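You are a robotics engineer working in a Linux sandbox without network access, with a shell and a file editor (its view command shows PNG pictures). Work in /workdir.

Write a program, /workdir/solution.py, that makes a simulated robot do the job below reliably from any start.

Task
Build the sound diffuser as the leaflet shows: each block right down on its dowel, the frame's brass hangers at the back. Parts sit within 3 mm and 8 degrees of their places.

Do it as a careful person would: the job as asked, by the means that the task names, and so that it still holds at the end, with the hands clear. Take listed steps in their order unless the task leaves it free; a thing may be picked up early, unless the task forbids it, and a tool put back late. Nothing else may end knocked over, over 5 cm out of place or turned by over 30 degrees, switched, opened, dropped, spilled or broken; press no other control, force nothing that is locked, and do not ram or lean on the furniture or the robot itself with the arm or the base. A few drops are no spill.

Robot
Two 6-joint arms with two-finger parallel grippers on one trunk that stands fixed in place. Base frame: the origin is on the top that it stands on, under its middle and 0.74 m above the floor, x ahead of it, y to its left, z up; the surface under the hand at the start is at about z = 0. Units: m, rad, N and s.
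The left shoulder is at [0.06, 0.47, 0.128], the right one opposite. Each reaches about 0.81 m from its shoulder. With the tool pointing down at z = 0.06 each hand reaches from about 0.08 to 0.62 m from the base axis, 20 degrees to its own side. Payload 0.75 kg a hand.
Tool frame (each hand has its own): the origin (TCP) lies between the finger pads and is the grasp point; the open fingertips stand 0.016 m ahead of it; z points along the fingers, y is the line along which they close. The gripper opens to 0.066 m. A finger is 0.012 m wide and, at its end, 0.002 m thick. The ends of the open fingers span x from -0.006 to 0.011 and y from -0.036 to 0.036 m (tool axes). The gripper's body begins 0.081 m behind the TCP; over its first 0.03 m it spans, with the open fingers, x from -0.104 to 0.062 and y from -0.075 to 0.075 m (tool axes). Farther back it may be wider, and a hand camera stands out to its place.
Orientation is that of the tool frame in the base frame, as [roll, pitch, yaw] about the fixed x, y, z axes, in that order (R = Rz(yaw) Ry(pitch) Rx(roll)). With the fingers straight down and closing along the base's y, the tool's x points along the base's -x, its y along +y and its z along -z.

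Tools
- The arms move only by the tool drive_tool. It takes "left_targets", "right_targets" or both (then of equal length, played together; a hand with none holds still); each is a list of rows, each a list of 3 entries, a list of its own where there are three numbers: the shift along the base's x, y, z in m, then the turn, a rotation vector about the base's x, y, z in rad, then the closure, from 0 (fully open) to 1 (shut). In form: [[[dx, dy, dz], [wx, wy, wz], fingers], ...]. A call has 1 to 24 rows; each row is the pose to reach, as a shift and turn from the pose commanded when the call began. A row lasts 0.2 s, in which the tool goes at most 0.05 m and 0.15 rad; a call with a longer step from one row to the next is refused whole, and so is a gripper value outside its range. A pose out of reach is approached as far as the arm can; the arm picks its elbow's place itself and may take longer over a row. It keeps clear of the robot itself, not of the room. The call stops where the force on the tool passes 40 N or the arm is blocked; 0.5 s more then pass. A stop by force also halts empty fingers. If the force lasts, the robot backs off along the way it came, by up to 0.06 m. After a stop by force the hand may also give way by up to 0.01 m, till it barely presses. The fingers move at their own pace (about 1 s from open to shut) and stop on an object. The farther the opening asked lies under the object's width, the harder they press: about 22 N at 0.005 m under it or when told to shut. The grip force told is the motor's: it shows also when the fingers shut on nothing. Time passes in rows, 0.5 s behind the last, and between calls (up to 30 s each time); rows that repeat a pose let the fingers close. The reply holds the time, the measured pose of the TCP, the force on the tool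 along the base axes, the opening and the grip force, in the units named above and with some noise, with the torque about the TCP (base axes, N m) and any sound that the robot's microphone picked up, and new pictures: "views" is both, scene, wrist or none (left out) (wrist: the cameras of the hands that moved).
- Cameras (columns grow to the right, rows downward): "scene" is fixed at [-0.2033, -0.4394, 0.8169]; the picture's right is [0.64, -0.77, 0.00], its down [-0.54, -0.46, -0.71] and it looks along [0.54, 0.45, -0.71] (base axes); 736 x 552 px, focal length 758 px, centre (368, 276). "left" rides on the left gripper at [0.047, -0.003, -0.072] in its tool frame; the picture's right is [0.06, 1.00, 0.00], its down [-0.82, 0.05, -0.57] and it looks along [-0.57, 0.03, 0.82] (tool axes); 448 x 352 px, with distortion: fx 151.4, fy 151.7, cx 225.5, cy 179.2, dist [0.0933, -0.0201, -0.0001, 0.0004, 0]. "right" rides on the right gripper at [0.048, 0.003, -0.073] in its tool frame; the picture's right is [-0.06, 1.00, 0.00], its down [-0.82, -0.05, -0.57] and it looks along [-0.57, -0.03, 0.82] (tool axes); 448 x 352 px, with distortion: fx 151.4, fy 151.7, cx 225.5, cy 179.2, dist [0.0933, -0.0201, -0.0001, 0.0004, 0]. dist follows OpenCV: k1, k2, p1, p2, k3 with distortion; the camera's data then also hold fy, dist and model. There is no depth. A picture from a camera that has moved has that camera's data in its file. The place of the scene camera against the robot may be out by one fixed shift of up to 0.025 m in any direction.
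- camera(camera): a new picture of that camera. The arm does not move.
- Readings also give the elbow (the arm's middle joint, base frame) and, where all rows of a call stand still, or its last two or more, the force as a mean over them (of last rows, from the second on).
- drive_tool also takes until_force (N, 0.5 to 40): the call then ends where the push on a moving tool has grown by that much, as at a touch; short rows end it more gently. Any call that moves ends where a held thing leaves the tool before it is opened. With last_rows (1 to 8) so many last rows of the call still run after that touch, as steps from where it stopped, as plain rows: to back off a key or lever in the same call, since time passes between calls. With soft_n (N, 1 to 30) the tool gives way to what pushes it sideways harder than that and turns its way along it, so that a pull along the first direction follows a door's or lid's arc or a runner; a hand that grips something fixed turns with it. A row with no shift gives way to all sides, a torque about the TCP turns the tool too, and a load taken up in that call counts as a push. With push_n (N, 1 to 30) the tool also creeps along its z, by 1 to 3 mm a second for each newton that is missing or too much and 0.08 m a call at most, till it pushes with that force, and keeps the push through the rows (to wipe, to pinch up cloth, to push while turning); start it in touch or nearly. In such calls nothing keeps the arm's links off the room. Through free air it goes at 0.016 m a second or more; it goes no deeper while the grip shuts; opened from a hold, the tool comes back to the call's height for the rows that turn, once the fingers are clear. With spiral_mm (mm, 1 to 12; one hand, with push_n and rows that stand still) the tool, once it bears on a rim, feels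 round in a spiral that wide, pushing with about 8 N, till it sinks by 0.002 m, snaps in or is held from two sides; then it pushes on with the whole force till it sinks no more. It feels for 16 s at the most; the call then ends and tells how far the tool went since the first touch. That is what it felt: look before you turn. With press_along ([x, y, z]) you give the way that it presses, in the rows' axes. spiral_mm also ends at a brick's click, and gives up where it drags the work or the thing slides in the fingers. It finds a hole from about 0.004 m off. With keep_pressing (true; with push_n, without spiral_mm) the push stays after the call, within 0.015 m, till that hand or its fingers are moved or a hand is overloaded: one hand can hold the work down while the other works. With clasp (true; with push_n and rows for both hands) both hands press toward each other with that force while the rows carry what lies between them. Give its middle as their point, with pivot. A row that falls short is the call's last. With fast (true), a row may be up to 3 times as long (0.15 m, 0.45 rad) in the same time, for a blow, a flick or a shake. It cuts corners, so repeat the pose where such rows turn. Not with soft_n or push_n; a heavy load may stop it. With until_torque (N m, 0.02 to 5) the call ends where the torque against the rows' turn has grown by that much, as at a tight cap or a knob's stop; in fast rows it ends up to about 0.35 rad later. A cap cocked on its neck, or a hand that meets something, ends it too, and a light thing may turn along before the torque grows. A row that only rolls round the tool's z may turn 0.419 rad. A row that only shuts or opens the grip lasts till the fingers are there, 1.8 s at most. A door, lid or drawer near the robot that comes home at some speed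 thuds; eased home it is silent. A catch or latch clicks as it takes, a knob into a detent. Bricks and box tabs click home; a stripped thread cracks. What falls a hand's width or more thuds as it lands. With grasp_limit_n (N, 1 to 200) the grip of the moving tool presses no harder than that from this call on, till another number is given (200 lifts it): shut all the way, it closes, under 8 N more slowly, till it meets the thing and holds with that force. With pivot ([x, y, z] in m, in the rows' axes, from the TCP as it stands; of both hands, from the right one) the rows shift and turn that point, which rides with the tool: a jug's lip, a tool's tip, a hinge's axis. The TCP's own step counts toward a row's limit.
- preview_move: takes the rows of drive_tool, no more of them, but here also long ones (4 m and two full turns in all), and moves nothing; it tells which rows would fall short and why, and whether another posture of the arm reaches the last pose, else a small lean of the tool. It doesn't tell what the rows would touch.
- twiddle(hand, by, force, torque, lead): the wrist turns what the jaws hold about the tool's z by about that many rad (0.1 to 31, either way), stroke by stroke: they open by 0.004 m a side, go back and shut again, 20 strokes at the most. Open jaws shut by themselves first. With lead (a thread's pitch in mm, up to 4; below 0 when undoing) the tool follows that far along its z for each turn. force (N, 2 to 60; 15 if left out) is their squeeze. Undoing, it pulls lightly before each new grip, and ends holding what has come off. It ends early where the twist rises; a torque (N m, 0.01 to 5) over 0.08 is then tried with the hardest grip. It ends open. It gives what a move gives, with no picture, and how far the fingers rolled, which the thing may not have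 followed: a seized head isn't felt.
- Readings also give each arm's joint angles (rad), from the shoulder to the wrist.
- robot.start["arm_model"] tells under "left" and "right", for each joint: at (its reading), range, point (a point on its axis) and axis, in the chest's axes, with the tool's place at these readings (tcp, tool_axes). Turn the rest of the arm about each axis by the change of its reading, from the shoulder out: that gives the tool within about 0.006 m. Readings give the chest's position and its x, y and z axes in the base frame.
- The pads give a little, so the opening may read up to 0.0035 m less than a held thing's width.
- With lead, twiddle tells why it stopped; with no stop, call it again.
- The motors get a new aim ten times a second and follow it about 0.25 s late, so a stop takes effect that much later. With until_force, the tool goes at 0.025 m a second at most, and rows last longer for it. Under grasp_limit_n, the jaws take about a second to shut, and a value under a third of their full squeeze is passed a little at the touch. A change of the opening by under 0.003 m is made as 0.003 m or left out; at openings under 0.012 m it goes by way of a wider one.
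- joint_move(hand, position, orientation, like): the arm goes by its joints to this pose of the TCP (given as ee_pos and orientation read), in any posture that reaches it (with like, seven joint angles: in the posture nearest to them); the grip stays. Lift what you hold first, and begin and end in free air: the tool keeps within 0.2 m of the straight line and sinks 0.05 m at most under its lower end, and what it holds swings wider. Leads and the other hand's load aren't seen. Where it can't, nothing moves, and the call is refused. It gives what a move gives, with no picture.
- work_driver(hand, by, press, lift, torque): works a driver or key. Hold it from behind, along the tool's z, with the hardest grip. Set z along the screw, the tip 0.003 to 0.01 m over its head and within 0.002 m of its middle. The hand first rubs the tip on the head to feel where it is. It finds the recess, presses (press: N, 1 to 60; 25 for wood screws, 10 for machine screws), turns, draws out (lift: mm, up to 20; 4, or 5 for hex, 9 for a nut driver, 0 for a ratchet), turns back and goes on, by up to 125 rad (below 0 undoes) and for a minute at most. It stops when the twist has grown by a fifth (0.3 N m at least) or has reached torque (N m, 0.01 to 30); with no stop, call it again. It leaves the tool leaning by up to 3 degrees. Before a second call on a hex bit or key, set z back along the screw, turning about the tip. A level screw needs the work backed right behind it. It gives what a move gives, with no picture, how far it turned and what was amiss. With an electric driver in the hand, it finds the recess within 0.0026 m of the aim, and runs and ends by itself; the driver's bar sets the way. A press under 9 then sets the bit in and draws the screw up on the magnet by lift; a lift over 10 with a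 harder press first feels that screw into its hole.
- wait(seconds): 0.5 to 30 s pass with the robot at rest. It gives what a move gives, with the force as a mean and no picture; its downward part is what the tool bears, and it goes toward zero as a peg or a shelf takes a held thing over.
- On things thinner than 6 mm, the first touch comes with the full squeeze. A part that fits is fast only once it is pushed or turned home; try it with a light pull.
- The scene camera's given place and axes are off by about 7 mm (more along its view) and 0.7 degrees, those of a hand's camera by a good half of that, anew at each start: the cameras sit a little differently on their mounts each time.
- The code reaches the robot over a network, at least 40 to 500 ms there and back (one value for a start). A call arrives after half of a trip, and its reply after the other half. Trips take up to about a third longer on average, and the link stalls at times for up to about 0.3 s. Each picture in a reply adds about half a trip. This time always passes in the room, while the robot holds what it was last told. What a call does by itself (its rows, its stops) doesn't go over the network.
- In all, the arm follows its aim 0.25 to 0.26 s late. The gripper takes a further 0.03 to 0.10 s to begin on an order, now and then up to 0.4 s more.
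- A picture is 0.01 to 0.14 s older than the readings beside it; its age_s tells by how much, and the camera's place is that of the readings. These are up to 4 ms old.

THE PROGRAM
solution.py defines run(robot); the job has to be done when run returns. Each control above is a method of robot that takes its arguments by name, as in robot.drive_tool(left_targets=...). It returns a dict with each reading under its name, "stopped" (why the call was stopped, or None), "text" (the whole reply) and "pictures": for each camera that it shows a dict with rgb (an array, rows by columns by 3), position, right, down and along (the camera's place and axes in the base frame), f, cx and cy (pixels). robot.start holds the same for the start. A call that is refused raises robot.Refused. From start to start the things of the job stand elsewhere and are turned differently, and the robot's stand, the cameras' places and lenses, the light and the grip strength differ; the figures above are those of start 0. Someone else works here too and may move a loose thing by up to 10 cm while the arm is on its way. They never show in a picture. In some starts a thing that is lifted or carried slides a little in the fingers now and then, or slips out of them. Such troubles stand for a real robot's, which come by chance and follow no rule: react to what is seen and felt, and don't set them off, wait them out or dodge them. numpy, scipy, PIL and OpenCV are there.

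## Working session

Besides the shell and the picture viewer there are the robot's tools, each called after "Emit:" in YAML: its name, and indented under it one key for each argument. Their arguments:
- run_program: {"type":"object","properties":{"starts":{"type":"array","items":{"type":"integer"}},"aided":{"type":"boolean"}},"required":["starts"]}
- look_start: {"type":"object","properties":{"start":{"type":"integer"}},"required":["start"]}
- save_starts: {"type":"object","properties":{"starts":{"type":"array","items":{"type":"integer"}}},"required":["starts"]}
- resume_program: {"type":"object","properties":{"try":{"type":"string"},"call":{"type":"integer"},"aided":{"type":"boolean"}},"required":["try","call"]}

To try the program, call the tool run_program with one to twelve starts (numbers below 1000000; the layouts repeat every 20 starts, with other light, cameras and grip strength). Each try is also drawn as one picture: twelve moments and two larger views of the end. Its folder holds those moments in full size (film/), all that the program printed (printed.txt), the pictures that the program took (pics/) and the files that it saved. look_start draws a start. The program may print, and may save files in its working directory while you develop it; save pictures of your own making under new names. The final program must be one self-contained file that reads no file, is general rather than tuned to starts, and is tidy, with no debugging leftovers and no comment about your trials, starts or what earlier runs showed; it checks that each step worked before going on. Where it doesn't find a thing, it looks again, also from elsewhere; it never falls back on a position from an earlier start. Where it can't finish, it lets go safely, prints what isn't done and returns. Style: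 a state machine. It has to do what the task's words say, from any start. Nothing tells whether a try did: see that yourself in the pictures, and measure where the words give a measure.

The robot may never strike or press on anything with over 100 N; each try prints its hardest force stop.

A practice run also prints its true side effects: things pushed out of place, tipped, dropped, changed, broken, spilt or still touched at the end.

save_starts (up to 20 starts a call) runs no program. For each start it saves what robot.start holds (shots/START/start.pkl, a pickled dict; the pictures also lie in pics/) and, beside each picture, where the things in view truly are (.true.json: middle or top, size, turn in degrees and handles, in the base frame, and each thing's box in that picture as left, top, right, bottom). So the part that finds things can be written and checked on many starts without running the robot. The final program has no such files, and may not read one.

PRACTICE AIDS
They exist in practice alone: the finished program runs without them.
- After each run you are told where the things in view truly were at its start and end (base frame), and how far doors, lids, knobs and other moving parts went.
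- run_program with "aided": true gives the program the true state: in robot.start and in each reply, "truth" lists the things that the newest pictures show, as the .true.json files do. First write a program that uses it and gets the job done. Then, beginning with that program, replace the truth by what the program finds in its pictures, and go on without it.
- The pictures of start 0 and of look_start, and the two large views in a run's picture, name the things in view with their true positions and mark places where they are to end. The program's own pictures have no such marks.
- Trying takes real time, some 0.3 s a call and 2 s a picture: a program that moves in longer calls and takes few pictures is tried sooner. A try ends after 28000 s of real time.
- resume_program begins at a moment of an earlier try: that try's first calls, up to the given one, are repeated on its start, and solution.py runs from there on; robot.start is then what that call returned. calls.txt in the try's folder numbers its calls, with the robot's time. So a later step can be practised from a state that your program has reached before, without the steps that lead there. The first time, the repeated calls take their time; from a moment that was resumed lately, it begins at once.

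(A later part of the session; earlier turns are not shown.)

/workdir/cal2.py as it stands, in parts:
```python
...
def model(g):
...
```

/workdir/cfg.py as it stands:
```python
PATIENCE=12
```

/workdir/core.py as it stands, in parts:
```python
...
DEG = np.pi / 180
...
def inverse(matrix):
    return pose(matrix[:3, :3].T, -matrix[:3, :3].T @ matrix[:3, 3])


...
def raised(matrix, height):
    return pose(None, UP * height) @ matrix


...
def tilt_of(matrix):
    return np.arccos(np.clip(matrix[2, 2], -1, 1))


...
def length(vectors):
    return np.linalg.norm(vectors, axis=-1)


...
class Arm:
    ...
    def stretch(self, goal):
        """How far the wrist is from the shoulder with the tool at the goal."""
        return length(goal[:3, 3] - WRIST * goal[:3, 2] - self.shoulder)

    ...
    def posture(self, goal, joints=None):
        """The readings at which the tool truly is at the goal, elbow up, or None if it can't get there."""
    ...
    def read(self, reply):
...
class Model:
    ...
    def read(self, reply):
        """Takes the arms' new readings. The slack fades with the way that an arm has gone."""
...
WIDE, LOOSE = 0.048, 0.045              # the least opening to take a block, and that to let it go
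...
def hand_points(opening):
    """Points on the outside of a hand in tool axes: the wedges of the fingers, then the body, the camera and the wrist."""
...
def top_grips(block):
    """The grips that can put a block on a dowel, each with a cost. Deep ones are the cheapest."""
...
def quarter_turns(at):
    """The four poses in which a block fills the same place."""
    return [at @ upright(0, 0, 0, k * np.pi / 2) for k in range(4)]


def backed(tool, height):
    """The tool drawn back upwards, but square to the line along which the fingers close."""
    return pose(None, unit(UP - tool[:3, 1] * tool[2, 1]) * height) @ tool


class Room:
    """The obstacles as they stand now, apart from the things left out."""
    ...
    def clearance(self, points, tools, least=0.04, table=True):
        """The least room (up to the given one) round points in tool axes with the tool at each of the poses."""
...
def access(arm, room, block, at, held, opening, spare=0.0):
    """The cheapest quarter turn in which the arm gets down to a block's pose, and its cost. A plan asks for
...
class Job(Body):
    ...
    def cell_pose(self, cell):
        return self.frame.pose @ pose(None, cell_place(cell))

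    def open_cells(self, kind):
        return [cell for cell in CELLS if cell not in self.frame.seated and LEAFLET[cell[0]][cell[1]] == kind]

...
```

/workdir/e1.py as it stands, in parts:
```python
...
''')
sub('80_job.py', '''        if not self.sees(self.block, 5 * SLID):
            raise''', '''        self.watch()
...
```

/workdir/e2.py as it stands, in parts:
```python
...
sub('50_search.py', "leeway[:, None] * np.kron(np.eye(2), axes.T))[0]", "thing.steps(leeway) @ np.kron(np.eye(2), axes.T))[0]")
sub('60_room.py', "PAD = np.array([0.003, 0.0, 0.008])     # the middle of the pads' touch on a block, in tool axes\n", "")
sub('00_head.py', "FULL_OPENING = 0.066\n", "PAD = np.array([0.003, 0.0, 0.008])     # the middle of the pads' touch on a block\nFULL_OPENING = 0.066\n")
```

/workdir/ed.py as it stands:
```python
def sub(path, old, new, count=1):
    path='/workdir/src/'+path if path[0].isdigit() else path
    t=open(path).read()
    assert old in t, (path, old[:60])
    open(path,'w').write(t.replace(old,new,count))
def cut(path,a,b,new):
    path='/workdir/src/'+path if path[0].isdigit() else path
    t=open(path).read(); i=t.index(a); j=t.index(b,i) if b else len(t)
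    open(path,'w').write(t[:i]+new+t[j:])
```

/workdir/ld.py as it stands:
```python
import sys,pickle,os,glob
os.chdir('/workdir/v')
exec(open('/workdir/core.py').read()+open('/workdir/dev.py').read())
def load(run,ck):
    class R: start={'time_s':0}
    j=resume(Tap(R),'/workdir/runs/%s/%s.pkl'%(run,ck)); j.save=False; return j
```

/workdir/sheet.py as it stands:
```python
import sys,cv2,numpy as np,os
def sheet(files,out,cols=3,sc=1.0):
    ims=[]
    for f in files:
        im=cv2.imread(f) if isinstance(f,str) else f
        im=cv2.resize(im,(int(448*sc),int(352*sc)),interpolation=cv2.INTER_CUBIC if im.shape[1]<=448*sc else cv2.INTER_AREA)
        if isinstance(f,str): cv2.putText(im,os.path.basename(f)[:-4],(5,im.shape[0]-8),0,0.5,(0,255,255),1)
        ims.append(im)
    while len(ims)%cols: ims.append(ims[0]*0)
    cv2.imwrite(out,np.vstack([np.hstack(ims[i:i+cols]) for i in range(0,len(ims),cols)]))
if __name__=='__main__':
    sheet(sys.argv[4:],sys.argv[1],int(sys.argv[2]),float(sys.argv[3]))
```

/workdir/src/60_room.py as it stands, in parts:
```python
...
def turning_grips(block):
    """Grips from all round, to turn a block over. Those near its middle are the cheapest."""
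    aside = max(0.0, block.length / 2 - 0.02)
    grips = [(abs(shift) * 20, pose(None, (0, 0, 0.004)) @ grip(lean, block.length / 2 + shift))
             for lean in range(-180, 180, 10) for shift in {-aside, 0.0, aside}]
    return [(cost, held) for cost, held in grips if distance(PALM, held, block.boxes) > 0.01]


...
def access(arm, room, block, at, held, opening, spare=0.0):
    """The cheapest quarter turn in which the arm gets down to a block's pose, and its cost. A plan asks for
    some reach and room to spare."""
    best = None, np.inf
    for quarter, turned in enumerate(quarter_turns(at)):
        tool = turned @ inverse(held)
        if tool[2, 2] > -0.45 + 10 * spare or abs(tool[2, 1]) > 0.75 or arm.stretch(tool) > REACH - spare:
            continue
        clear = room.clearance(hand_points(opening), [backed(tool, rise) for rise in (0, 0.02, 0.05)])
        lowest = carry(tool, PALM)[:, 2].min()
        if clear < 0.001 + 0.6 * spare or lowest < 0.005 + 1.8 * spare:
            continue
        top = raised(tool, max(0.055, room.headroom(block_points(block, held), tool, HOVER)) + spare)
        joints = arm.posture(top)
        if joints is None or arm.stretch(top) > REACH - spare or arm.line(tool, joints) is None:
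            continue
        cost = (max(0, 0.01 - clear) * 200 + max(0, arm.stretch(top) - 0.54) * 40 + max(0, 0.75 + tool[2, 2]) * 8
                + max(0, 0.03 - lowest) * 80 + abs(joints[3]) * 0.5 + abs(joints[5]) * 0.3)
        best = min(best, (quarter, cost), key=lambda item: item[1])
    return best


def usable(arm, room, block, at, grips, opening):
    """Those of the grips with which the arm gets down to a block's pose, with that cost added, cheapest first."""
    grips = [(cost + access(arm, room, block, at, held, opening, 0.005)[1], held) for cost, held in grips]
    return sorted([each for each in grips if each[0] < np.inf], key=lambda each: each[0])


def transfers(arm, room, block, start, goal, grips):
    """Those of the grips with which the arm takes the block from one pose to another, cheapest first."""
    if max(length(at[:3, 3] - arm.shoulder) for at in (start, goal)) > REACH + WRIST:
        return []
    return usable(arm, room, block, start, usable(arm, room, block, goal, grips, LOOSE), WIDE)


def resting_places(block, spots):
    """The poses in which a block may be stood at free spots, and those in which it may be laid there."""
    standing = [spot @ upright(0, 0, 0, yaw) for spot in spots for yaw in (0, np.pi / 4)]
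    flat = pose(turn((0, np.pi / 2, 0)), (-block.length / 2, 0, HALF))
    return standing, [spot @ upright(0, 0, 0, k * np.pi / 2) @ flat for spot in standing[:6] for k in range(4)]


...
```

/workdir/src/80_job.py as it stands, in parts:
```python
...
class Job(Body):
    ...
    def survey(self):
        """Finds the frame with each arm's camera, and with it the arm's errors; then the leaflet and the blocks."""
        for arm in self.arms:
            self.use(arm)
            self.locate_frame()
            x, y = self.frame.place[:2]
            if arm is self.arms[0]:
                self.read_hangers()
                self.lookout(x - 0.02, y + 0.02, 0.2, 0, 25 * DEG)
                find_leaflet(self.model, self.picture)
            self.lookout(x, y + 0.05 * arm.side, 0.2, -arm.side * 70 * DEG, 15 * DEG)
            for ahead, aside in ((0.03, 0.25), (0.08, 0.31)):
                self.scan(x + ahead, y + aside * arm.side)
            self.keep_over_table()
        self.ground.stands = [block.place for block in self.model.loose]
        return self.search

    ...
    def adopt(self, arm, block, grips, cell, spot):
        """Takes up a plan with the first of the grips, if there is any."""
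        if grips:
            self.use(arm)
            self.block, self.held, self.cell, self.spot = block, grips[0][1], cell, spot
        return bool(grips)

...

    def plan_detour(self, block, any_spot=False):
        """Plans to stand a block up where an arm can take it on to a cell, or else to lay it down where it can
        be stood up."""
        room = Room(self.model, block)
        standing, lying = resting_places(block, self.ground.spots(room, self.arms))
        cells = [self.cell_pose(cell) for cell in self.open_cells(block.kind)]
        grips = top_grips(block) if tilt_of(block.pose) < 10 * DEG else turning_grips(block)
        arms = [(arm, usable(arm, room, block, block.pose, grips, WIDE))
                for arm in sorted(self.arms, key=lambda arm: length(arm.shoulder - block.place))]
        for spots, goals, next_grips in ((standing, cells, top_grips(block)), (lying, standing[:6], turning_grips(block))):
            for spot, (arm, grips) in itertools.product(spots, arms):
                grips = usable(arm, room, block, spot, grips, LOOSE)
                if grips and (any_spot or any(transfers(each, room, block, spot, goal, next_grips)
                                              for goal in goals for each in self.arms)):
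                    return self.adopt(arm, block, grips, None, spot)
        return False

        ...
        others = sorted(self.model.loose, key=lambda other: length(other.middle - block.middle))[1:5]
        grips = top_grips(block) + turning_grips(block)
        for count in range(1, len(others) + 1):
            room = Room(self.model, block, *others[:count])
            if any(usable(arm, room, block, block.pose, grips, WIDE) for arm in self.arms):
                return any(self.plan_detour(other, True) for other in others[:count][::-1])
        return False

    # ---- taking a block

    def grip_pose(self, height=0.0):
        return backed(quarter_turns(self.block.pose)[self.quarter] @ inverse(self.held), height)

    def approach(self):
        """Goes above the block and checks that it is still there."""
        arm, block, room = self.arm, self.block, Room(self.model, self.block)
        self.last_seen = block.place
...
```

```bash
cd /workdir; python3 brief.py 019_start2 019_start5 019_start7 019_start8 019_start9 019_start11 | cut -c1-330
```

```text
runs/019_start2
  c66 t175 R S [ 257 -170 4] -> [150 0 0] l15 d195 n 9 F 8.8 m 86
  c284 t688 R X [ 410 -247 4] -> [150 0 0] l15 d270 n 8 F 9.1 m 93
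  seats 18 worst [0.8, 0.9, 1.0, 1.3, 0.7, 0.6] Fmax 19.9 min* [71, 72, 74] == finish call 316 t 770 real 1144 cpu 87
runs/019_start5
  c46 t124 R S [ 257 -101 4] -> [150 0 0] l15 d195 n 9 F 10.7 m 88
  c71 t184 R M [ 324 -173 4] -> [150 0 0] l8 d270 n 9 F 9.6 m 95
  c83 t219 R M [ 326 -241 4] -> [110 120 0] l30 d270 n 8 F 8.3 m 95
  c93 t247 R L [ 326 -100 4] -> [170 80 0] l15 d270 n 9 F 9.3 m 95
  c104 t279 R L [ 398 -171 4] -> [ 256 -102 5] l8 d270 n 8 F 11.2 m 95
  c114 t306 R L [ 255 -102 4] -> [ 256 -102 5] l15 d270 n 8 F 9.3 m 95
  c124 t329 R L [ 256 -102 4] -> [ 256 -102 5] l15 d270 n 8 F 11.9 m 93
  c134 t351 R L [ 257 -101 4] -> [ 256 -102 5] l15 d270 n 8 F 13.0 m 94
  c144 t374 R L [ 257 -102 4] -> [ 256 -102 5] l15 d270 n 8 F 8.2 m 92
  c154 t396 R L [ 256 -101 4] -> [ 256 -102 5] l15 d270 n 8 F 10.6 m 94
  c164 t419 R L [ 256 -101 4] -> [ 256 -102 5] l15 d270 n 8 F 11.1 m 94
  c174 t441 R L [ 256 -101 5] -> [ 256 -102 5] l15 d270 n 8 F 9.8 m 96
  c184 t464 R L [ 256 -102 4] -> [ 256 -102 5] l15 d270 n 8 F 11.9 m 94
  seats 4 worst [0.7, 0.8, 0.5, 1.0, 1.0, 0.4] Fmax 15.4 min* [78, 84, 86] == finish call 194 t 486 real 645 cpu 117
runs/019_start7
  c0 t0 ex S [367 -88 131] ex S [353 -43 26] ex S [309 -41 51] ex S [359 -45 27] ex S [318 -47 25] ex S [ 423 -136 77] ex S [312 -49 29] ex S [363 -46 33] ex S [224 -42 25] ex S [309 -52 31] ex S [321 -29 50] ex S [340 -44 20] ex S [224 170 26] ex S [ 354 -248 132] ex S [ 393 -146 114] ex S [ 419 -139 81] ex S [411 -82 138] ex S
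  c129 t514 R S [ 261 -101 4] -> [150 0 0] l15 d195 n 8 F 11.3 m 80
  c154 t573 R M [ 329 -173 4] -> [150 0 0] l15 d270 n 9 F 10.5 m 87
  c165 t606 R L [ 331 -100 4] -> [ 130 -100 0] l15 d270 n 9 F 13.9 m 94
  c176 t636 R M [ 325 -253 4] -> [110 120 0] l30 d270 n 8 F 5.8 m 96
  c186 t665 R L [ 402 -171 4] -> [190 60 0] l15 d270 n 8 F 9.3 m 96
  c196 t694 R L [ 130 -100 0] -> [ 130 -100 0] l15 d270 n 10 F 9.0 m 98
  c208 t721 R L [130 -99 0] -> [ 130 -100 0] l15 d270 n 10 F 9.8 m 98
  c220 t746 R L [ 130 -100 0] -> [ 130 -100 0] l15 d270 n 8 F 14.1 m 99
  c230 t769 R L [130 -99 0] -> [ 130 -100 0] l15 d270 n 8 F 11.9 m 98
  c240 t792 R L [ 131 -100 0] -> [ 130 -100 0] l15 d270 n 9 F 11.1 m 97
  c251 t816 R L [131 -99 0] -> [ 130 -100 0] l15 d270 n 8 F 11.6 m 97
  c261 t839 R L [131 -99 0] -> [ 130 -100 0] l15 d270 n 8 F 10.9 m 98
  c271 t862 R L [130 -99 0] -> [ 130 -100 0] l15 d270 n 9 F 13.0 m 99
  seats 4 worst [0.5, 0.6, 0.1, 0.8, 1.0, 0.3] Fmax 14.6 min* [79, 80, 80] == finish call 282 t 886 real 1205 cpu 291
runs/019_start8
  c60 t149 R S [ 247 -115 5] -> [130 40 0] l15 d195 n 9 F 6.3 m 86
  c279 t639 R X [ 384 -259 4] -> [130 40 0] l15 d270 n 8 F 6.1 m 97
  seats 18 worst [0.7, 1.8, 1.2, 0.9, 0.9, 1.2] Fmax 17.6 min* [58, 69, 70] == finish call 310 t 714 real 1110 cpu 96
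runs/019_start9
  c65 t150 R S [ 261 -103 4] -> [150 0 0] l15 d195 n 9 F 11.3 m 75
  c282 t587 R X [ 400 -106 4] -> [150 0 0] l15 d270 n 9 F 10.2 m 94
  seats 18 worst [1.7, 1.3, 0.9, 1.3, 1.1, 0.7] Fmax 14.3 min* [59, 63, 69] == finish call 316 t 658 real 1031 cpu 92
runs/019_start11
  c67 t159 R M [ 329 -172 4] -> [130 0 0] l8 d195 n 10 F 7.7 m 95
  c80 t194 R M [ 330 -241 5] -> [110 120 0] l30 d270 n 8 F 6.1 m 95
  c90 t222 R L [329 -99 4] -> [170 60 0] l15 d270 n 9 F 8.6 m 92
  c101 t253 R L [ 401 -169 4] -> [265 -90 5] l8 d270 n 8 F 4.4 m 93
  c111 t279 R L [266 -90 5] -> [265 -90 5] l15 d270 n 8 F 7.2 m 93
  c121 t302 R L [265 -91 5] -> [265 -90 5] l15 d270 n 8 F 5.2 m 94
  c131 t324 R L [265 -90 5] -> [265 -90 5] l15 d270 n 8 F 9.6 m 96
  c141 t345 R L [265 -90 5] -> [265 -90 5] l15 d270 n 8 F 8.7 m 93
  c151 t367 R L [265 -91 5] -> [265 -90 5] l15 d270 n 8 F 8.0 m 94
  c161 t389 R L [265 -90 5] -> [265 -90 5] l15 d270 n 8 F 10.0 m 90
  c171 t410 R L [265 -90 5] -> [265 -90 5] l15 d270 n 8 F 7.2 m 94
  c181 t431 R L [265 -90 5] -> [265 -90 5] l15 d270 n 8 F 5.9 m 92
  seats 4 worst [0.5, 0.6, 0.3, 0.4, 1.2, 0.3] Fmax 13.8 min* [81, 81, 81] == finish call 191 t 453 real 630 cpu 112
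```

```bash
cd /workdir; cat > t8.py <<'EOF'
exec(open('/workdir/ld.py').read())
for run,ck in (('019_start5','ck_071_choose'),('019_start11','ck_067_choose'),('019_start7','ck_154_choose')):
    j=load(run,ck); b=[b for b in j.model.loose if b.kind==0][0]; room=Room(j.model,b)
    print(run,j.open_cells(0),b.place, list(j.frame.seated))
    for cell in j.open_cells(0):
      for arm in j.arms:
        for cost,held in top_grips(b):
            o=[]
            for t in quarter_turns(j.cell_pose(cell)):
                tool=t@inverse(held)
                o.append('%.1f/%d/%d'%(1e3*room.clearance(hand_points(LOOSE),[backed(tool,r) for r in (0,.02,.05)]),1e3*arm.stretch(raised(tool,.06)),arm.posture(raised(tool,.06)) is not None))
            print(arm.name[0],'%.1f'%cost,round((np.pi-tilt_of(held))/DEG),o, access(arm,room,b,j.cell_pose(cell),held,LOOSE,.005), access(arm,room,b,b.pose,held,WIDE,.005))
    break
EOF
python3 t8.py; grep -n "WATCH\|lost\|EXAM" runs/019_start7/log.txt | head -24 | cut -c1-220
```

```text
019_start5 [(2, 5)] [ 0.26 -0.17  0.  ] [(1, 4), (1, 0), (2, 2), (0, 3)]
l 1.9 0 ['0.5/549/1', '0.5/547/1', '0.5/544/0', '0.5/546/1'] (None, inf) (None, inf)
l 2.4 0 ['4.0/550/1', '4.0/548/1', '4.0/545/0', '4.0/547/1'] (None, inf) (None, inf)
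l 1.5 8 ['0.4/523/1', '0.4/541/1', '0.4/570/0', '0.4/553/1'] (None, inf) (None, inf)
l 2.0 8 ['3.9/524/1', '3.9/542/1', '3.9/571/0', '3.9/554/1'] (None, inf) (None, inf)
l 1.1 15 ['0.2/499/1', '0.2/535/1', '0.2/592/0', '0.2/559/1'] (None, inf) (None, inf)
l 1.6 15 ['3.7/500/1', '3.7/536/1', '3.7/593/0', '3.7/560/1'] (None, inf) (None, inf)
l 1.5 22 ['0.1/474/1', '0.1/530/1', '0.1/613/0', '0.1/566/1'] (None, inf) (None, inf)
l 2.0 22 ['3.6/475/1', '3.6/531/1', '3.6/614/0', '3.6/567/1'] (None, inf) (None, inf)
l 1.9 30 ['-0.0/447/1', '-0.0/524/1', '-2.0/635/0', '-0.0/572/1'] (None, inf) (None, inf)
l 2.4 30 ['3.0/448/1', '3.5/525/1', '-2.0/635/0', '3.2/573/1'] (None, inf) (None, inf)
r 1.9 0 ['0.5/537/1', '0.5/541/1', '0.5/542/1', '0.5/538/1'] (None, inf) (1, np.float64(0.624362794323312))
r 2.4 0 ['4.0/538/1', '4.0/542/1', '4.0/543/1', '4.0/539/1'] (None, inf) (3, np.float64(0.3572458300681339))
r 1.5 8 ['0.4/560/1', '0.4/526/1', '0.4/519/1', '0.4/553/1'] (None, inf) (3, np.float64(0.4729114470039065))
r 2.0 8 ['3.9/561/1', '3.9/527/1', '3.9/520/1', '3.9/554/1'] (None, inf) (3, np.float64(0.47186014567839396))
r 1.1 15 ['0.2/579/1', '0.2/513/1', '0.2/498/1', '0.2/566/1'] (None, inf) (3, np.float64(0.5877796730318122))
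r 1.6 15 ['3.7/580/1', '3.7/514/1', '3.7/499/1', '3.7/567/1'] (None, inf) (3, np.float64(0.585569688603647))
r 1.5 22 ['0.1/597/0', '0.1/500/1', '0.1/478/1', '0.1/578/1'] (None, inf) (3, np.float64(0.7123253223375007))
r 2.0 22 ['3.6/598/0', '3.6/501/1', '3.6/479/1', '3.6/579/1'] (None, inf) (3, np.float64(0.7088476468628131))
r 1.9 30 ['-0.0/616/0', '-0.0/486/1', '-2.0/455/1', '-0.0/592/1'] (None, inf) (3, np.float64(0.8597271950959687))
r 2.4 30 ['3.0/617/0', '3.5/487/1', '-2.0/456/1', '3.2/592/1'] (None, inf) (3, np.float64(0.8549170677974942))
4:   2 WATCH cam [0.0 -0.1 0.1|-0.0 0.0 0.0] fr [-0.2 -0.2] 92 F91 g99 
6:   3 WATCH cam [-0.8 1.2 -0.4|-0.1 -0.1 -0.6] fr [0.6 0.2] 87 F87 g97 
8:   4 WATCH cam [0.7 -0.9 0.6|0.2 -0.1 -0.5] fr [ 0.9 -0.1] 91 F91 g94 
10:   5 WATCH cam [-0.8 0.1 -0.2|0.3 0.3 0.3] fr [-0.   1.4] 86 F85 g97 
12:   6 WATCH cam [-0.0 -0.8 1.8|0.2 -0.2 0.3] fr [0.2 0.4] 92 F92 g100 
13:   6 WATCH cam [-0.2 -0.2 0.1|0.0 -0.0 -0.0] fr [-0.3 -0.1] 92 F91 x93 m95 l93 s100 m82 l100 m99 g100 
15:   7 WATCH cam [1.4 1.3 0.4|0.1 0.0 0.4] fr [2.7 1.8] 93 F92 x97 m97 l98 s100 m95 l85 m99 g96 
17:   8 WATCH cam [-0.1 0.2 1.1|-0.1 -0.1 0.1] fr [0.3 0. ] 85 F84 x95 m98 l88 m91 l88 g97 
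18:   8 WATCH cam [0.1 0.6 0.2|0.0 -0.0 0.1] fr [0.7 0.4] 85 F84 x95 m98 l88 x93 m91 l88 g97 
20:   9 WATCH cam [-0.3 0.1 0.3|-0.0 0.0 -0.1] fr [-0.2 -0.2] 94 F94 l97 m98 g93 
22:   10 WATCH cam [-0.1 -2.8 0.9|0.2 0.2 -0.0] fr [-0.2 -0. ] 88 F88 x87 l94 s97 x94 m94 l96 m68 g98 
24:   11 WATCH cam [-1.2 0.7 1.9|-0.3 -0.2 0.3] fr [1.4 0.2] 90 F89 g97 
25:   11 WATCH cam [-0.2 0.1 0.1|-0.0 -0.1 -0.0] fr [0.1 0. ] 91 F90 s86 x79 s69 l99 m97 l98 m100 g97 
27:   12 WATCH cam [0.7 -0.4 0.3|0.0 0.0 -0.0] fr [ 0.  -0.1] 87 F86 x93 l85 m100 l100 m98 g97 s7 
29:   13 WATCH cam [-2.3 -0.8 -0.8|-0.0 -0.1 0.0] fr [ 0.1 -0.7] 0 x96 l78 m99 l87 m93 g98 s15 
31:   14 WATCH cam [-0.1 -0.1 0.4|0.0 -0.1 0.1] fr [-0. -0.] 90 F89 x84 l81 m88 l100 m100 g100 
32:   14 WATCH cam [-0.1 0.1 0.0|-0.0 -0.0 0.0] fr [-0. -0.] 90 F90 x84 l82 m88 x90 l100 m100 g100 
33:   lost 3 frame [315.94 104.5   -0.04] -86.69846958128217 fixtures [array([552.21,  51.62, -22.5 ]), array([200., 780.,   0.]), array([ 200. , -650.1,    0. ])]
36:   15 WATCH cam [1.6 1.3 0.5|-0.2 0.2 -0.1] fr [ 0.1 -0.5] 91 F90 l100 s99 m97 s95 x94 l96 m100 l85 m99 g94 
37:   15 WATCH cam [0.2 0.0 0.0|-0.0 0.0 -0.0] fr [-0.  -0.1] 91 F90 l100 s99 m97 s95 x96 s73 l96 m100 s97 l86 m99 g94 
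39:   16 WATCH cam [-1.3 -1.1 -0.3|0.0 -0.0 -0.0] fr [-0.2 -0.2] 90 F90 s96 x98 s89 l93 m98 s93 l99 m99 g93 
40:   EXAMINE short [367. -88. 131.]
42:   17 WATCH cam [-0.4 -0.1 0.6|-0.1 -0.1 0.1] fr [-0.1 -0.1] 0 s95 x86 s95 l91 m100 x93 s95 l100 m95 g94 
43:   EXAMINE short [353. -43.  26.]
```

```bash
cd /workdir; grep -n "WATCH\|lost\|EXAM\|FOUND\|==" runs/019_start7/log.txt | awk 'NR>24' | grep -n "lost\|FOUND\|==\|plan" | head -12 | cut -c1-200; cd runs/019_start7; ls o_0* | head -20 | tr '\n' ' '; python3 ../../sheet.py ../../v/a.png 2 0.8 o_006.jpg o_008.jpg o_011.jpg o_015.jpg
```

```text
109:220:   lost 0 frame [315.69 104.48  -0.39] -86.64519545590747 fixtures [array([552.21,  51.62, -22.5 ]), array([200., 780.,   0.]), array([ 200. , -650.1,    0. ])]
110:221:== choose call 88 t 425 real 541 cpu 183
111:223:== approach call 88 t 425 real 541 cpu 184
113:227:== grasp call 89 t 429 real 545 cpu 184
116:235:== bring call 94 t 436 real 554 cpu 185
118:238:== insert call 95 t 441 real 560 cpu 185
120:246:== press call 98 t 447 real 568 cpu 186
122:252:== release call 99 t 449 real 572 cpu 186
124:258:== choose call 101 t 452 real 575 cpu 186
125:260:== approach call 101 t 452 real 576 cpu 187
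127:264:== grasp call 102 t 457 real 581 cpu 188
130:271:== bring call 106 t 464 real 588 cpu 188
o_002.jpg o_003.jpg o_004.jpg o_005.jpg o_006.jpg o_007.jpg o_008.jpg o_009.jpg o_010.jpg o_011.jpg o_012.jpg o_013.jpg o_014.jpg o_015.jpg o_016.jpg o_017.jpg o_018.jpg o_019.jpg o_020.jpg o_021.jpg 
```

View /workdir/v/a.png

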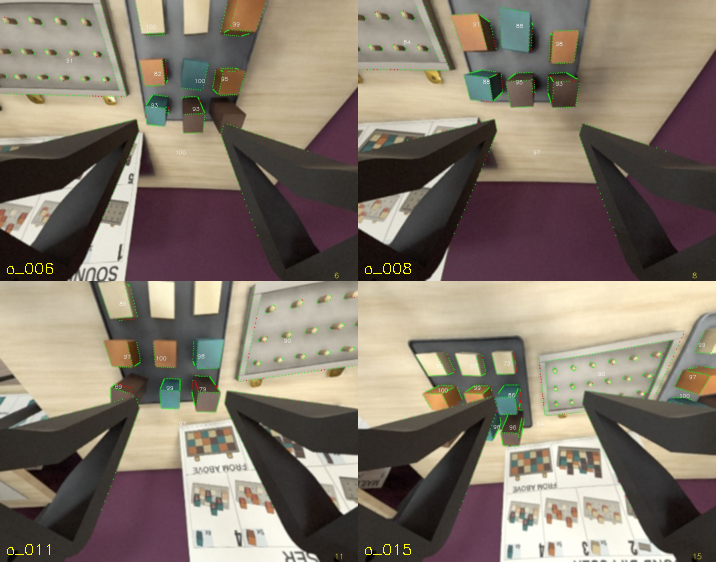

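```bash
cd /workdir; cat > e3.py <<'EOF'
from ed import *
sub('60_room.py', "clear < 0.001 + 0.6 * spare", "clear < 0.001 + 0.35 * spare")
sub('80_job.py', "for ahead, aside in ((0.03, 0.25), (0.08, 0.31)):", "for ahead, aside in ((-0.03, 0.27), (0.03, 0.23), (0.07, 0.31)):")
cut('80_job.py', '    def plan_detour(', '    # ---- taking a block', '''    def plan_detour(self, block, hindered=None):
        """Plans to stand a block up where an arm can take it on to a cell, or else to lay it down where it can
        be stood up. A block that hinders another only has to get away from that."""
        room = Room(self.model, block)
        standing, lying = resting_places(block, [spot for spot in self.ground.spots(room, self.arms) if not (
            hindered and length(spot[:3, 3] - hindered.middle) < 0.14)])
        cells = [self.cell_pose(cell) for cell in self.open_cells(block.kind)]
        grips = top_grips(block) if tilt_of(block.pose) < 10 * DEG else turning_grips(block)
        arms = [(arm, usable(arm, room, block, block.pose, grips, WIDE))
                for arm in sorted(self.arms, key=lambda arm: length(arm.shoulder - block.place))]
        for spots, goals, next_grips in ((standing, cells, top_grips), (lying, standing[:6], turning_grips)):
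            for spot, (arm, grips) in itertools.product(spots, arms):
                grips = usable(arm, room, block, spot, grips, LOOSE)
                if grips and (hindered or any(transfers(each, room, block, spot, goal, next_grips(block))
                                              for goal in goals for each in self.arms)):
                    return self.adopt(arm, block, grips, None, spot)
        return False

    def plan_clearing(self, block):
        """Plans to take away a neighbour that keeps the hands from a block."""
        others = sorted(self.model.loose, key=lambda other: length(other.middle - block.middle))[1:5]
        grips = top_grips(block) + turning_grips(block)
        for count in range(len(others) + 1):
            room = Room(self.model, block, *others[:count])
            if any(usable(arm, room, block, block.pose, grips, WIDE) for arm in self.arms):
                return any(self.plan_detour(other, block) for other in others[:count][::-1])
        return False

''')
EOF
python3 e3.py; python3 build.py dev.py cfg.py
```

```text
(no output)
```

Emit:
run_program:
  starts: [25,27,31,12,13,15,16,17]
  aided: true

```text
start 25: the program ran to its end; ended at 685 s after 319 calls; force stops 0; side effects: none; picture: runs/020_start25/film.png
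truly, at the start (base frame, m): diffuser frame middle [0.311, 0.101, 0.016], turned -81.0 degrees; extra long block middle [0.402, 0.461, 0.057], turned -89.0 degrees; extra long block middle [0.399, -0.1, 0.057], turned -95.0 degrees; extra long block middle [0.401, 0.392, 0.057], turned -87.0 degrees; long block middle [0.402, -0.17, 0.044], turned -95.0 degrees; long block middle [0.399, 0.32, 0.044], turned -95.0 degrees; extra long block middle [0.401, -0.238, 0.057], turned -92.0 degrees; medium block middle [0.331, 0.46, 0.032], turned -93.0 degrees; long block middle [0.331, -0.099, 0.044], turned -93.0 degrees; long block middle [0.33, 0.389, 0.044], turned -96.0 degrees; medium block middle [0.329, -0.172, 0.032], turned -95.0 degrees; medium block middle [0.331, 0.319, 0.032], turned -86.0 degrees; medium block middle [0.33, -0.24, 0.032], turned -87.0 degrees; medium block middle [0.258, 0.458, 0.032], turned -94.0 degrees; short block middle [0.261, -0.1, 0.019], turned -91.0 degrees; short block middle [0.259, 0.39, 0.019], turned -86.0 degrees
truly, at the end (base frame, m): diffuser frame middle [0.311, 0.101, 0.016], turned -81.0 degrees; extra long block middle [0.25, 0.152, 0.068], turned -82.0 degrees; extra long block middle [0.345, 0.048, 0.068], turned -81.0 degrees; extra long block middle [0.322, 0.202, 0.068], turned -81.0 degrees; long block middle [0.262, 0.074, 0.055], turned 8.0 degrees; long block middle [0.334, 0.124, 0.055], turned -81.0 degrees; extra long block middle [0.295, 0.119, 0.068], turned 9.0 degrees; medium block middle [0.328, 0.164, 0.043], turned -171.0 degrees; long block middle [0.312, 0.002, 0.055], turned -82.0 degrees; long block middle [0.289, 0.158, 0.055], turned -81.0 degrees; medium block middle [0.352, 0.008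, 0.043], turned -81.0 degrees; medium block middle [0.301, 0.08, 0.043], turned -171.0 degrees; medium block middle [0.268, 0.035, 0.043], turned 9.0 degrees; medium block middle [0.244, 0.191, 0.043], turned -82.0 degrees; short block middle [0.307, 0.042, 0.03], turned 9.0 degrees; short block middle [0.283, 0.196, 0.03], turned -171.0 degrees
The diffuser is built.
seated 18 calls 319

start 27: the program ran to its end; ended at 682 s after 319 calls; force stops 0; side effects: none; picture: runs/020_start27/film.png
truly, at the start (base frame, m): diffuser frame middle [0.328, 0.106, 0.016], turned -87.0 degrees; extra long block middle [0.393, 0.45, 0.057], turned -87.0 degrees; extra long block middle [0.399, -0.101, 0.057], turned -95.0 degrees; extra long block middle [0.394, 0.381, 0.057], turned -85.0 degrees; long block middle [0.402, -0.17, 0.044], turned -95.0 degrees; long block middle [0.395, 0.31, 0.044], turned -93.0 degrees; extra long block middle [0.389, -0.25, 0.057], turned -112.0 degrees; medium block middle [0.336, 0.448, 0.032], turned 92.0 degrees; long block middle [0.331, -0.1, 0.044], turned -93.0 degrees; long block middle [0.323, 0.376, 0.044], turned -94.0 degrees; medium block middle [0.329, -0.172, 0.032], turned -95.0 degrees; medium block middle [0.327, 0.306, 0.032], turned -84.0 degrees; medium block middle [0.325, -0.252, 0.032], turned 176.0 degrees; medium block middle [0.25, 0.443, 0.032], turned -92.0 degrees; short block middle [0.261, -0.1, 0.019], turned -91.0 degrees; short block middle [0.252, 0.375, 0.019], turned -84.0 degrees
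truly, at the end (base frame, m): diffuser frame middle [0.328, 0.107, 0.016], turned -87.0 degrees; extra long block middle [0.349, 0.206, 0.068], turned -87.0 degrees; extra long block middle [0.314, 0.125, 0.068], turned -87.0 degrees; extra long block middle [0.273, 0.162, 0.068], turned -88.0 degrees; long block middle [0.277, 0.084, 0.055], turned 3.0 degrees; long block middle [0.354, 0.128, 0.055], turned -87.0 degrees; extra long block middle [0.358, 0.05, 0.068], turned -87.0 degrees; medium block middle [0.316, 0.086, 0.043], turned 3.0 degrees; long block middle [0.321, 0.008, 0.055], turned -87.0 degrees; long block middle [0.312, 0.165, 0.055], turned -86.0 degrees; medium block middle [0.28, 0.045, 0.043], turned -87.0 degrees; medium block middle [0.351, 0.167, 0.043], turned -177.0 degrees; medium block middle [0.361, 0.01, 0.043], turned -87.0 degrees; medium block middle [0.271, 0.201, 0.043], turned -87.0 degrees; short block middle [0.319, 0.047, 0.03], turned 3.0 degrees; short block middle [0.31, 0.203, 0.03], turned -176.0 degrees
Setback: the right arm was stopped: stopped in row 6 (right hand): the held thing left the tool; the commanded pose is now the measured one
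The diffuser is built.
seated 18 calls 319

start 31: the program ran to its end; ended at 638 s after 298 calls; force stops 0; side effects: none; picture: runs/020_start31/film.png
truly, at the start (base frame, m): diffuser frame middle [0.31, 0.113, 0.016], turned -96.0 degrees; extra long block middle [0.402, 0.461, 0.057], turned -89.0 degrees; extra long block middle [0.395, -0.097, 0.057], turned -94.0 degrees; extra long block middle [0.401, 0.392, 0.057], turned -87.0 degrees; long block middle [0.398, -0.167, 0.044], turned -94.0 degrees; long block middle [0.399, 0.32, 0.044], turned -95.0 degrees; extra long block middle [0.399, -0.235, 0.057], turned -90.0 degrees; medium block middle [0.331, 0.459, 0.032], turned -93.0 degrees; long block middle [0.326, -0.098, 0.044], turned -91.0 degrees; long block middle [0.33, 0.389, 0.044], turned -96.0 degrees; medium block middle [0.325, -0.17, 0.032], turned -94.0 degrees; medium block middle [0.331, 0.319, 0.032], turned -86.0 degrees; medium block middle [0.328, -0.239, 0.032], turned -86.0 degrees; medium block middle [0.258, 0.458, 0.032], turned -94.0 degrees; short block middle [0.262, -0.089, 0.019], turned 39.0 degrees; short block middle [0.259, 0.39, 0.019], turned -86.0 degrees
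truly, at the end (base frame, m): diffuser frame middle [0.31, 0.113, 0.016], turned -96.0 degrees; extra long block middle [0.264, 0.176, 0.068], turned -96.0 degrees; extra long block middle [0.331, 0.052, 0.068], turned -96.0 degrees; extra long block middle [0.346, 0.208, 0.068], turned -96.0 degrees; long block middle [0.256, 0.099, 0.055], turned -6.0 degrees; long block middle [0.339, 0.13, 0.055], turned -96.0 degrees; extra long block middle [0.299, 0.134, 0.068], turned -6.0 degrees; medium block middle [0.296, 0.095, 0.043], turned 174.0 degrees; long block middle [0.288, 0.017, 0.055], turned -96.0 degrees; long block middle [0.304, 0.173, 0.055], turned -96.0 degrees; medium block middle [0.327, 0.013, 0.043], turned -6.0 degrees; medium block middle [0.342, 0.169, 0.043], turned -96.0 degrees; medium block middle [0.253, 0.059, 0.043], turned -6.0 degrees; medium block middle [0.268, 0.216, 0.043], turned -96.0 degrees; short block middle [0.334, 0.091, 0.03], turned 85.0 degrees; short block middle [0.307, 0.212, 0.03], turned 175.0 degrees
The diffuser is built.
seated 18 calls 298

start 12: the program ran to its end; ended at 645 s after 311 calls; force stops 0; side effects: none; picture: runs/020_start12/film.png
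truly, at the start (base frame, m): diffuser frame middle [0.33, 0.06, 0.016], turned -90.0 degrees; extra long block middle [0.394, 0.397, 0.057], turned -88.0 degrees; extra long block middle [0.4, -0.144, 0.057], turned -99.0 degrees; extra long block middle [0.394, 0.328, 0.057], turned -87.0 degrees; long block middle [0.398, -0.213, 0.044], turned -99.0 degrees; long block middle [0.393, 0.257, 0.044], turned -94.0 degrees; extra long block middle [0.392, -0.281, 0.057], turned -96.0 degrees; medium block middle [0.324, 0.395, 0.032], turned -92.0 degrees; long block middle [0.332, -0.138, 0.044], turned -96.0 degrees; long block middle [0.323, 0.325, 0.044], turned -95.0 degrees; medium block middle [0.325, -0.21, 0.032], turned -99.0 degrees; medium block middle [0.325, 0.255, 0.032], turned -86.0 degrees; medium block middle [0.321, -0.279, 0.032], turned -91.0 degrees; medium block middle [0.251, 0.393, 0.032], turned -94.0 degrees; short block middle [0.262, -0.134, 0.019], turned -95.0 degrees; short block middle [0.252, 0.325, 0.019], turned -85.0 degrees
truly, at the end (base frame, m): diffuser frame middle [0.33, 0.06, 0.016], turned -90.0 degrees; extra long block middle [0.278, 0.119, 0.068], turned -91.0 degrees; extra long block middle [0.317, 0.08, 0.068], turned -90.0 degrees; extra long block middle [0.356, 0.158, 0.068], turned -90.0 degrees; long block middle [0.278, 0.041, 0.055], turned -90.0 degrees; long block middle [0.356, 0.08, 0.055], turned -90.0 degrees; extra long block middle [0.357, 0.001, 0.068], turned 0.0 degrees; medium block middle [0.356, 0.119, 0.043], turned -90.0 degrees; long block middle [0.317, -0.038, 0.055], turned -89.0 degrees; long block middle [0.317, 0.119, 0.055], turned -90.0 degrees; medium block middle [0.278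, 0.001, 0.043], turned 0.0 degrees; medium block middle [0.317, 0.04, 0.043], turned 180.0 degrees; medium block middle [0.356, -0.038, 0.043], turned -90.0 degrees; medium block middle [0.278, 0.158, 0.043], turned -90.0 degrees; short block middle [0.356, 0.041, 0.03], turned 0.0 degrees; short block middle [0.317, 0.158, 0.03], turned -180.0 degrees
The diffuser is built.
seated 18 calls 311

start 13: the program ran to its end; ended at 663 s after 308 calls; force stops 0; side effects: none; picture: runs/020_start13/film.png
truly, at the start (base frame, m): diffuser frame middle [0.26, 0.127, 0.016], turned -100.0 degrees; extra long block middle [0.348, 0.478, 0.057], turned -89.0 degrees; extra long block middle [0.347, -0.079, 0.057], turned -94.0 degrees; extra long block middle [0.347, 0.409, 0.057], turned -88.0 degrees; long block middle [0.351, -0.148, 0.044], turned -94.0 degrees; long block middle [0.345, 0.337, 0.044], turned -95.0 degrees; extra long block middle [0.352, -0.217, 0.057], turned -90.0 degrees; medium block middle [0.278, 0.477, 0.032], turned -93.0 degrees; long block middle [0.278, -0.08, 0.044], turned -91.0 degrees; long block middle [0.276, 0.406, 0.044], turned -96.0 degrees; medium block middle [0.278, -0.152, 0.032], turned -94.0 degrees; medium block middle [0.277, 0.336, 0.032], turned -86.0 degrees; medium block middle [0.281, -0.221, 0.032], turned -85.0 degrees; medium block middle [0.205, 0.476, 0.032], turned -94.0 degrees; short block middle [0.208, -0.082, 0.019], turned -90.0 degrees; short block middle [0.205, 0.408, 0.019], turned -86.0 degrees
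truly, at the end (base frame, m): diffuser frame middle [0.26, 0.127, 0.016], turned -100.0 degrees; extra long block middle [0.22, 0.194, 0.068], turned -100.0 degrees; extra long block middle [0.276, 0.064, 0.068], turned -101.0 degrees; extra long block middle [0.304, 0.218, 0.068], turned -101.0 degrees; long block middle [0.206, 0.117, 0.055], turned -10.0 degrees; long block middle [0.29, 0.141, 0.055], turned -100.0 degrees; extra long block middle [0.251, 0.148, 0.068], turned -10.0 degrees; medium block middle [0.297, 0.18, 0.043], turned -100.0 degrees; long block middle [0.23, 0.033, 0.055], turned -10.0 degrees; long block middle [0.259, 0.187, 0.055], turned -100.0 degrees; medium block middle [0.268, 0.025, 0.043], turned -10.0 degrees; medium block middle [0.244, 0.109, 0.043], turned -100.0 degrees; medium block middle [0.198, 0.078, 0.043], turned -10.0 degrees; medium block middle [0.227, 0.233, 0.043], turned -101.0 degrees; short block middle [0.191, 0.04, 0.03], turned -10.0 degrees; short block middle [0.266, 0.225, 0.03], turned 169.0 degrees
The diffuser is built.
seated 18 calls 308

start 15: the program ran to its end; ended at 722 s after 302 calls; force stops 0; side effects: none; picture: runs/020_start15/film.png
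truly, at the start (base frame, m): diffuser frame middle [0.319, 0.103, 0.016], turned -93.0 degrees; extra long block middle [0.402, 0.461, 0.057], turned -89.0 degrees; extra long block middle [0.399, -0.101, 0.057], turned -95.0 degrees; extra long block middle [0.401, 0.392, 0.057], turned -87.0 degrees; long block middle [0.402, -0.17, 0.044], turned -95.0 degrees; long block middle [0.399, 0.32, 0.044], turned -95.0 degrees; extra long block middle [0.401, -0.238, 0.057], turned -92.0 degrees; medium block middle [0.331, 0.459, 0.032], turned -93.0 degrees; long block middle [0.331, -0.1, 0.044], turned -93.0 degrees; long block middle [0.33, 0.389, 0.044], turned -96.0 degrees; medium block middle [0.337, -0.161, 0.032], turned -129.0 degrees; medium block middle [0.33, 0.306, 0.032], turned 113.0 degrees; medium block middle [0.338, -0.227, 0.032], turned 29.0 degrees; medium block middle [0.258, 0.458, 0.032], turned -94.0 degrees; short block middle [0.261, -0.1, 0.019], turned -91.0 degrees; short block middle [0.259, 0.39, 0.019], turned -86.0 degrees
truly, at the end (base frame, m): diffuser frame middle [0.319, 0.103, 0.016], turned -93.0 degrees; extra long block middle [0.27, 0.165, 0.068], turned -94.0 degrees; extra long block middle [0.342, 0.044, 0.068], turned -93.0 degrees; extra long block middle [0.35, 0.2, 0.068], turned -93.0 degrees; long block middle [0.266, 0.087, 0.055], turned -3.0 degrees; long block middle [0.346, 0.122, 0.055], turned -93.0 degrees; extra long block middle [0.307, 0.124, 0.068], turned -3.0 degrees; medium block middle [0.305, 0.085, 0.043], turned 177.0 degrees; long block middle [0.301, 0.006, 0.055], turned -93.0 degrees; long block middle [0.309, 0.163, 0.055], turned -93.0 degrees; medium block middle [0.34, 0.004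, 0.043], turned 177.0 degrees; medium block middle [0.348, 0.161, 0.043], turned 87.0 degrees; medium block middle [0.263, 0.047, 0.043], turned 87.0 degrees; medium block middle [0.272, 0.204, 0.043], turned -93.0 degrees; short block middle [0.303, 0.046, 0.03], turned -3.0 degrees; short block middle [0.311, 0.202, 0.03], turned 177.0 degrees
The diffuser is built.
seated 18 calls 302

start 16: the program ran to its end; ended at 627 s after 297 calls; force stops 0; side effects: none; picture: runs/020_start16/film.png
truly, at the start (base frame, m): diffuser frame middle [0.261, 0.051, 0.016], turned -85.0 degrees; extra long block middle [0.334, 0.396, 0.057], turned -88.0 degrees; extra long block middle [0.349, -0.151, 0.057], turned -95.0 degrees; extra long block middle [0.335, 0.327, 0.057], turned -86.0 degrees; long block middle [0.352, -0.22, 0.044], turned -95.0 degrees; long block middle [0.335, 0.256, 0.044], turned -94.0 degrees; extra long block middle [0.34, -0.283, 0.057], turned -52.0 degrees; medium block middle [0.264, 0.393, 0.032], turned -92.0 degrees; long block middle [0.273, -0.139, 0.044], turned 14.0 degrees; long block middle [0.264, 0.322, 0.044], turned -95.0 degrees; medium block middle [0.279, -0.222, 0.032], turned -95.0 degrees; medium block middle [0.257, 0.241, 0.032], turned -129.0 degrees; medium block middle [0.28, -0.29, 0.032], turned -87.0 degrees; medium block middle [0.191, 0.39, 0.032], turned -93.0 degrees; short block middle [0.211, -0.15, 0.019], turned -91.0 degrees; short block middle [0.193, 0.322, 0.019], turned -85.0 degrees
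truly, at the end (base frame, m): diffuser frame middle [0.261, 0.051, 0.016], turned -85.0 degrees; extra long block middle [0.278, 0.151, 0.068], turned -175.0 degrees; extra long block middle [0.247, 0.07, 0.068], turned -84.0 degrees; extra long block middle [0.204, 0.105, 0.068], turned -84.0 degrees; long block middle [0.211, 0.027, 0.055], turned -85.0 degrees; long block middle [0.286, 0.073, 0.055], turned -85.0 degrees; extra long block middle [0.293, -0.005, 0.068], turned 5.0 degrees; medium block middle [0.25, 0.03, 0.043], turned -175.0 degrees; long block middle [0.258, -0.047, 0.055], turned 6.0 degrees; long block middle [0.243, 0.109, 0.055], turned -85.0 degrees; medium block middle [0.297, -0.044, 0.043], turned -85.0 degrees; medium block middle [0.282, 0.112, 0.043], turned -174.0 degrees; medium block middle [0.215, -0.012, 0.043], turned 5.0 degrees; medium block middle [0.2, 0.144, 0.043], turned 95.0 degrees; short block middle [0.29, 0.034, 0.03], turned 6.0 degrees; short block middle [0.24, 0.148, 0.03], turned -175.0 degrees
The diffuser is built.
seated 18 calls 297

start 17: the program ran to its end; ended at 659 s after 309 calls; force stops 0; side effects: none; picture: runs/020_start17/film.png
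truly, at the start (base frame, m): diffuser frame middle [0.323, 0.112, 0.016], turned -86.0 degrees; extra long block middle [0.39, 0.456, 0.057], turned -86.0 degrees; extra long block middle [0.399, -0.1, 0.057], turned -95.0 degrees; extra long block middle [0.393, 0.387, 0.057], turned -85.0 degrees; long block middle [0.402, -0.17, 0.044], turned -95.0 degrees; long block middle [0.394, 0.315, 0.044], turned -92.0 degrees; extra long block middle [0.401, -0.238, 0.057], turned -92.0 degrees; medium block middle [0.32, 0.451, 0.032], turned -90.0 degrees; long block middle [0.331, -0.099, 0.044], turned -93.0 degrees; long block middle [0.322, 0.38, 0.044], turned -93.0 degrees; medium block middle [0.329, -0.172, 0.032], turned -95.0 degrees; medium block middle [0.337, 0.301, 0.032], turned 63.0 degrees; medium block middle [0.33, -0.24, 0.032], turned -87.0 degrees; medium block middle [0.247, 0.447, 0.032], turned -92.0 degrees; short block middle [0.261, -0.1, 0.019], turned -91.0 degrees; short block middle [0.261, -0.17, 0.019], turned -96.0 degrees
truly, at the end (base frame, m): diffuser frame middle [0.323, 0.112, 0.016], turned -86.0 degrees; extra long block middle [0.342, 0.211, 0.068], turned -176.0 degrees; extra long block middle [0.353, 0.055, 0.068], turned -86.0 degrees; extra long block middle [0.267, 0.167, 0.068], turned -87.0 degrees; long block middle [0.272, 0.089, 0.055], turned 4.0 degrees; long block middle [0.348, 0.133, 0.055], turned -86.0 degrees; extra long block middle [0.309, 0.131, 0.068], turned 4.0 degrees; medium block middle [0.345, 0.173, 0.043], turned -176.0 degrees; long block middle [0.316, 0.014, 0.055], turned -86.0 degrees; long block middle [0.306, 0.17, 0.055], turned -86.0 degrees; medium block middle [0.355, 0.016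, 0.043], turned -86.0 degrees; medium block middle [0.311, 0.091, 0.043], turned 4.0 degrees; medium block middle [0.275, 0.05, 0.043], turned 4.0 degrees; medium block middle [0.264, 0.207, 0.043], turned -86.0 degrees; short block middle [0.269, 0.128, 0.03], turned 3.0 degrees; short block middle [0.303, 0.209, 0.03], turned -176.0 degrees
The diffuser is built.
seated 18 calls 309
```

```bash
cd /workdir; python3 brief.py $(ls -d runs/020*) | cut -c1-250; ls runs/020_start27 | grep -v "^o_\|^ck_"; ls runs/020_start27/film; head -c 600 runs/020_start27/calls.txt
```

```text
runs/020_start12
  c278 t571 R X [ 401 -144 4] -> [150 0 0] l15 d270 n 8 F 5.6 m 88
  seats 18 worst [1.5, 1.2, 0.6, 0.8, 1.0, 0.6] Fmax 14.7 min* [73, 73, 74] == finish call 310 t 641 real 1201 cpu 96
runs/020_start13
  c78 t190 L M [201 477 3] -> (2, 0) l0 d270 ok n 11 F 20.9 m 87
  c275 t582 R X [ 353 -215 4] -> [110 0 0] l15 d270 n 8 F 11.7 m 95
  seats 18 worst [0.6, 1.0, 0.6, 0.9, 0.9, 0.5] Fmax 20.9 min* [65, 73, 77] == finish call 307 t 660 real 1231 cpu 93
runs/020_start15
  c270 t640 R X [ 396 -240 4] -> [130 0 0] l15 d270 n 8 F 6.4 m 93
  seats 18 worst [0.8, 1.0, 0.6, 1.0, 0.6, 0.9] Fmax 16.8 min* [70, 71, 72] == finish call 301 t 718 real 1211 cpu 89
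runs/020_start16
  seats 18 worst [1.3, 1.1, 1.0, 0.8, 1.0, 0.8] Fmax 16.0 min* [68, 71, 76] == finish call 296 t 623 real 1087 cpu 87
runs/020_start17
  c276 t584 R X [ 405 -243 4] -> [150 0 0] l15 d270 n 8 F 7.9 m 93
  seats 18 worst [1.3, 0.6, 0.6, 0.7, 0.7, 0.9] Fmax 14.3 min* [67, 68, 70] == finish call 308 t 656 real 1138 cpu 92
runs/020_start25
  c285 t602 R X [ 400 -238 4] -> [110 0 0] l15 d270 n 9 F 5.7 m 91
  seats 18 worst [0.9, 1.1, 0.6, 0.9, 1.1, 1.2] Fmax 17.4 min* [66, 69, 73] == finish call 318 t 682 real 1253 cpu 92
runs/020_start27
  c140 t313 R M [ 329 -172 4] -> (2, 4) l22 d160 !!bring right arm was stopped: stopped in row 6 (right hand) n 7 F 5.7 m 94
  c286 t608 R X [ 400 -102 4] -> [150 0 0] l15 d270 n 9 F 9.5 m 93
  seats 18 worst [0.7, 1.4, 0.7, 0.8, 0.9, 0.6] Fmax 16.9 min* [69, 71, 72] == finish call 318 t 678 real 1232 cpu 92
runs/020_start31
  c265 t561 R X [ 402 -238 4] -> [130 0 0] l15 d270 n 8 F 9.1 m 95
  seats 18 worst [1.3, 1.2, 0.9, 0.9, 1.1, 0.6] Fmax 16.0 min* [64, 65, 72] == finish call 297 t 634 real 1130 cpu 89
calls.pkl
calls.txt
cols.npy
film
film.png
log.txt
pics
printed.txt
solution.py
00_0s.png
01_31s.png
02_69s.png
03_95s.png
04_122s.png
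05_160s.png
06_223s.png
07_280s.png
08_348s.png
09_436s.png
10_606s.png
11_682s.png
1 2.5 s drive_tool
2 4.2 s drive_tool
3 7.3 s drive_tool
4 9.5 s drive_tool
5 12.9 s drive_tool
6 16.4 s drive_tool
7 23.1 s drive_tool
8 25.6 s drive_tool
9 31.0 s drive_tool
10 38.1 s drive_tool
11 43.3 s drive_tool
12 46.7 s drive_tool
13 50.6 s drive_tool
14 53.0 s drive_tool
15 55.7 s drive_tool
16 57.8 s drive_tool
17 60.1 s drive_tool
18 63.3 s drive_tool
19 65.0 s drive_tool
20 66.4 s drive_tool
21 67.7 s drive_tool
22 68.7 s drive_tool
23 70.0 s drive_tool
24 74.3 s drive_tool
25 76.2 s drive_tool
26 77.6 s drive_tool
27 79.4 s drive_tool
28 81.0 s drive_tool
29 82.2 s drive_tool
30 8
```

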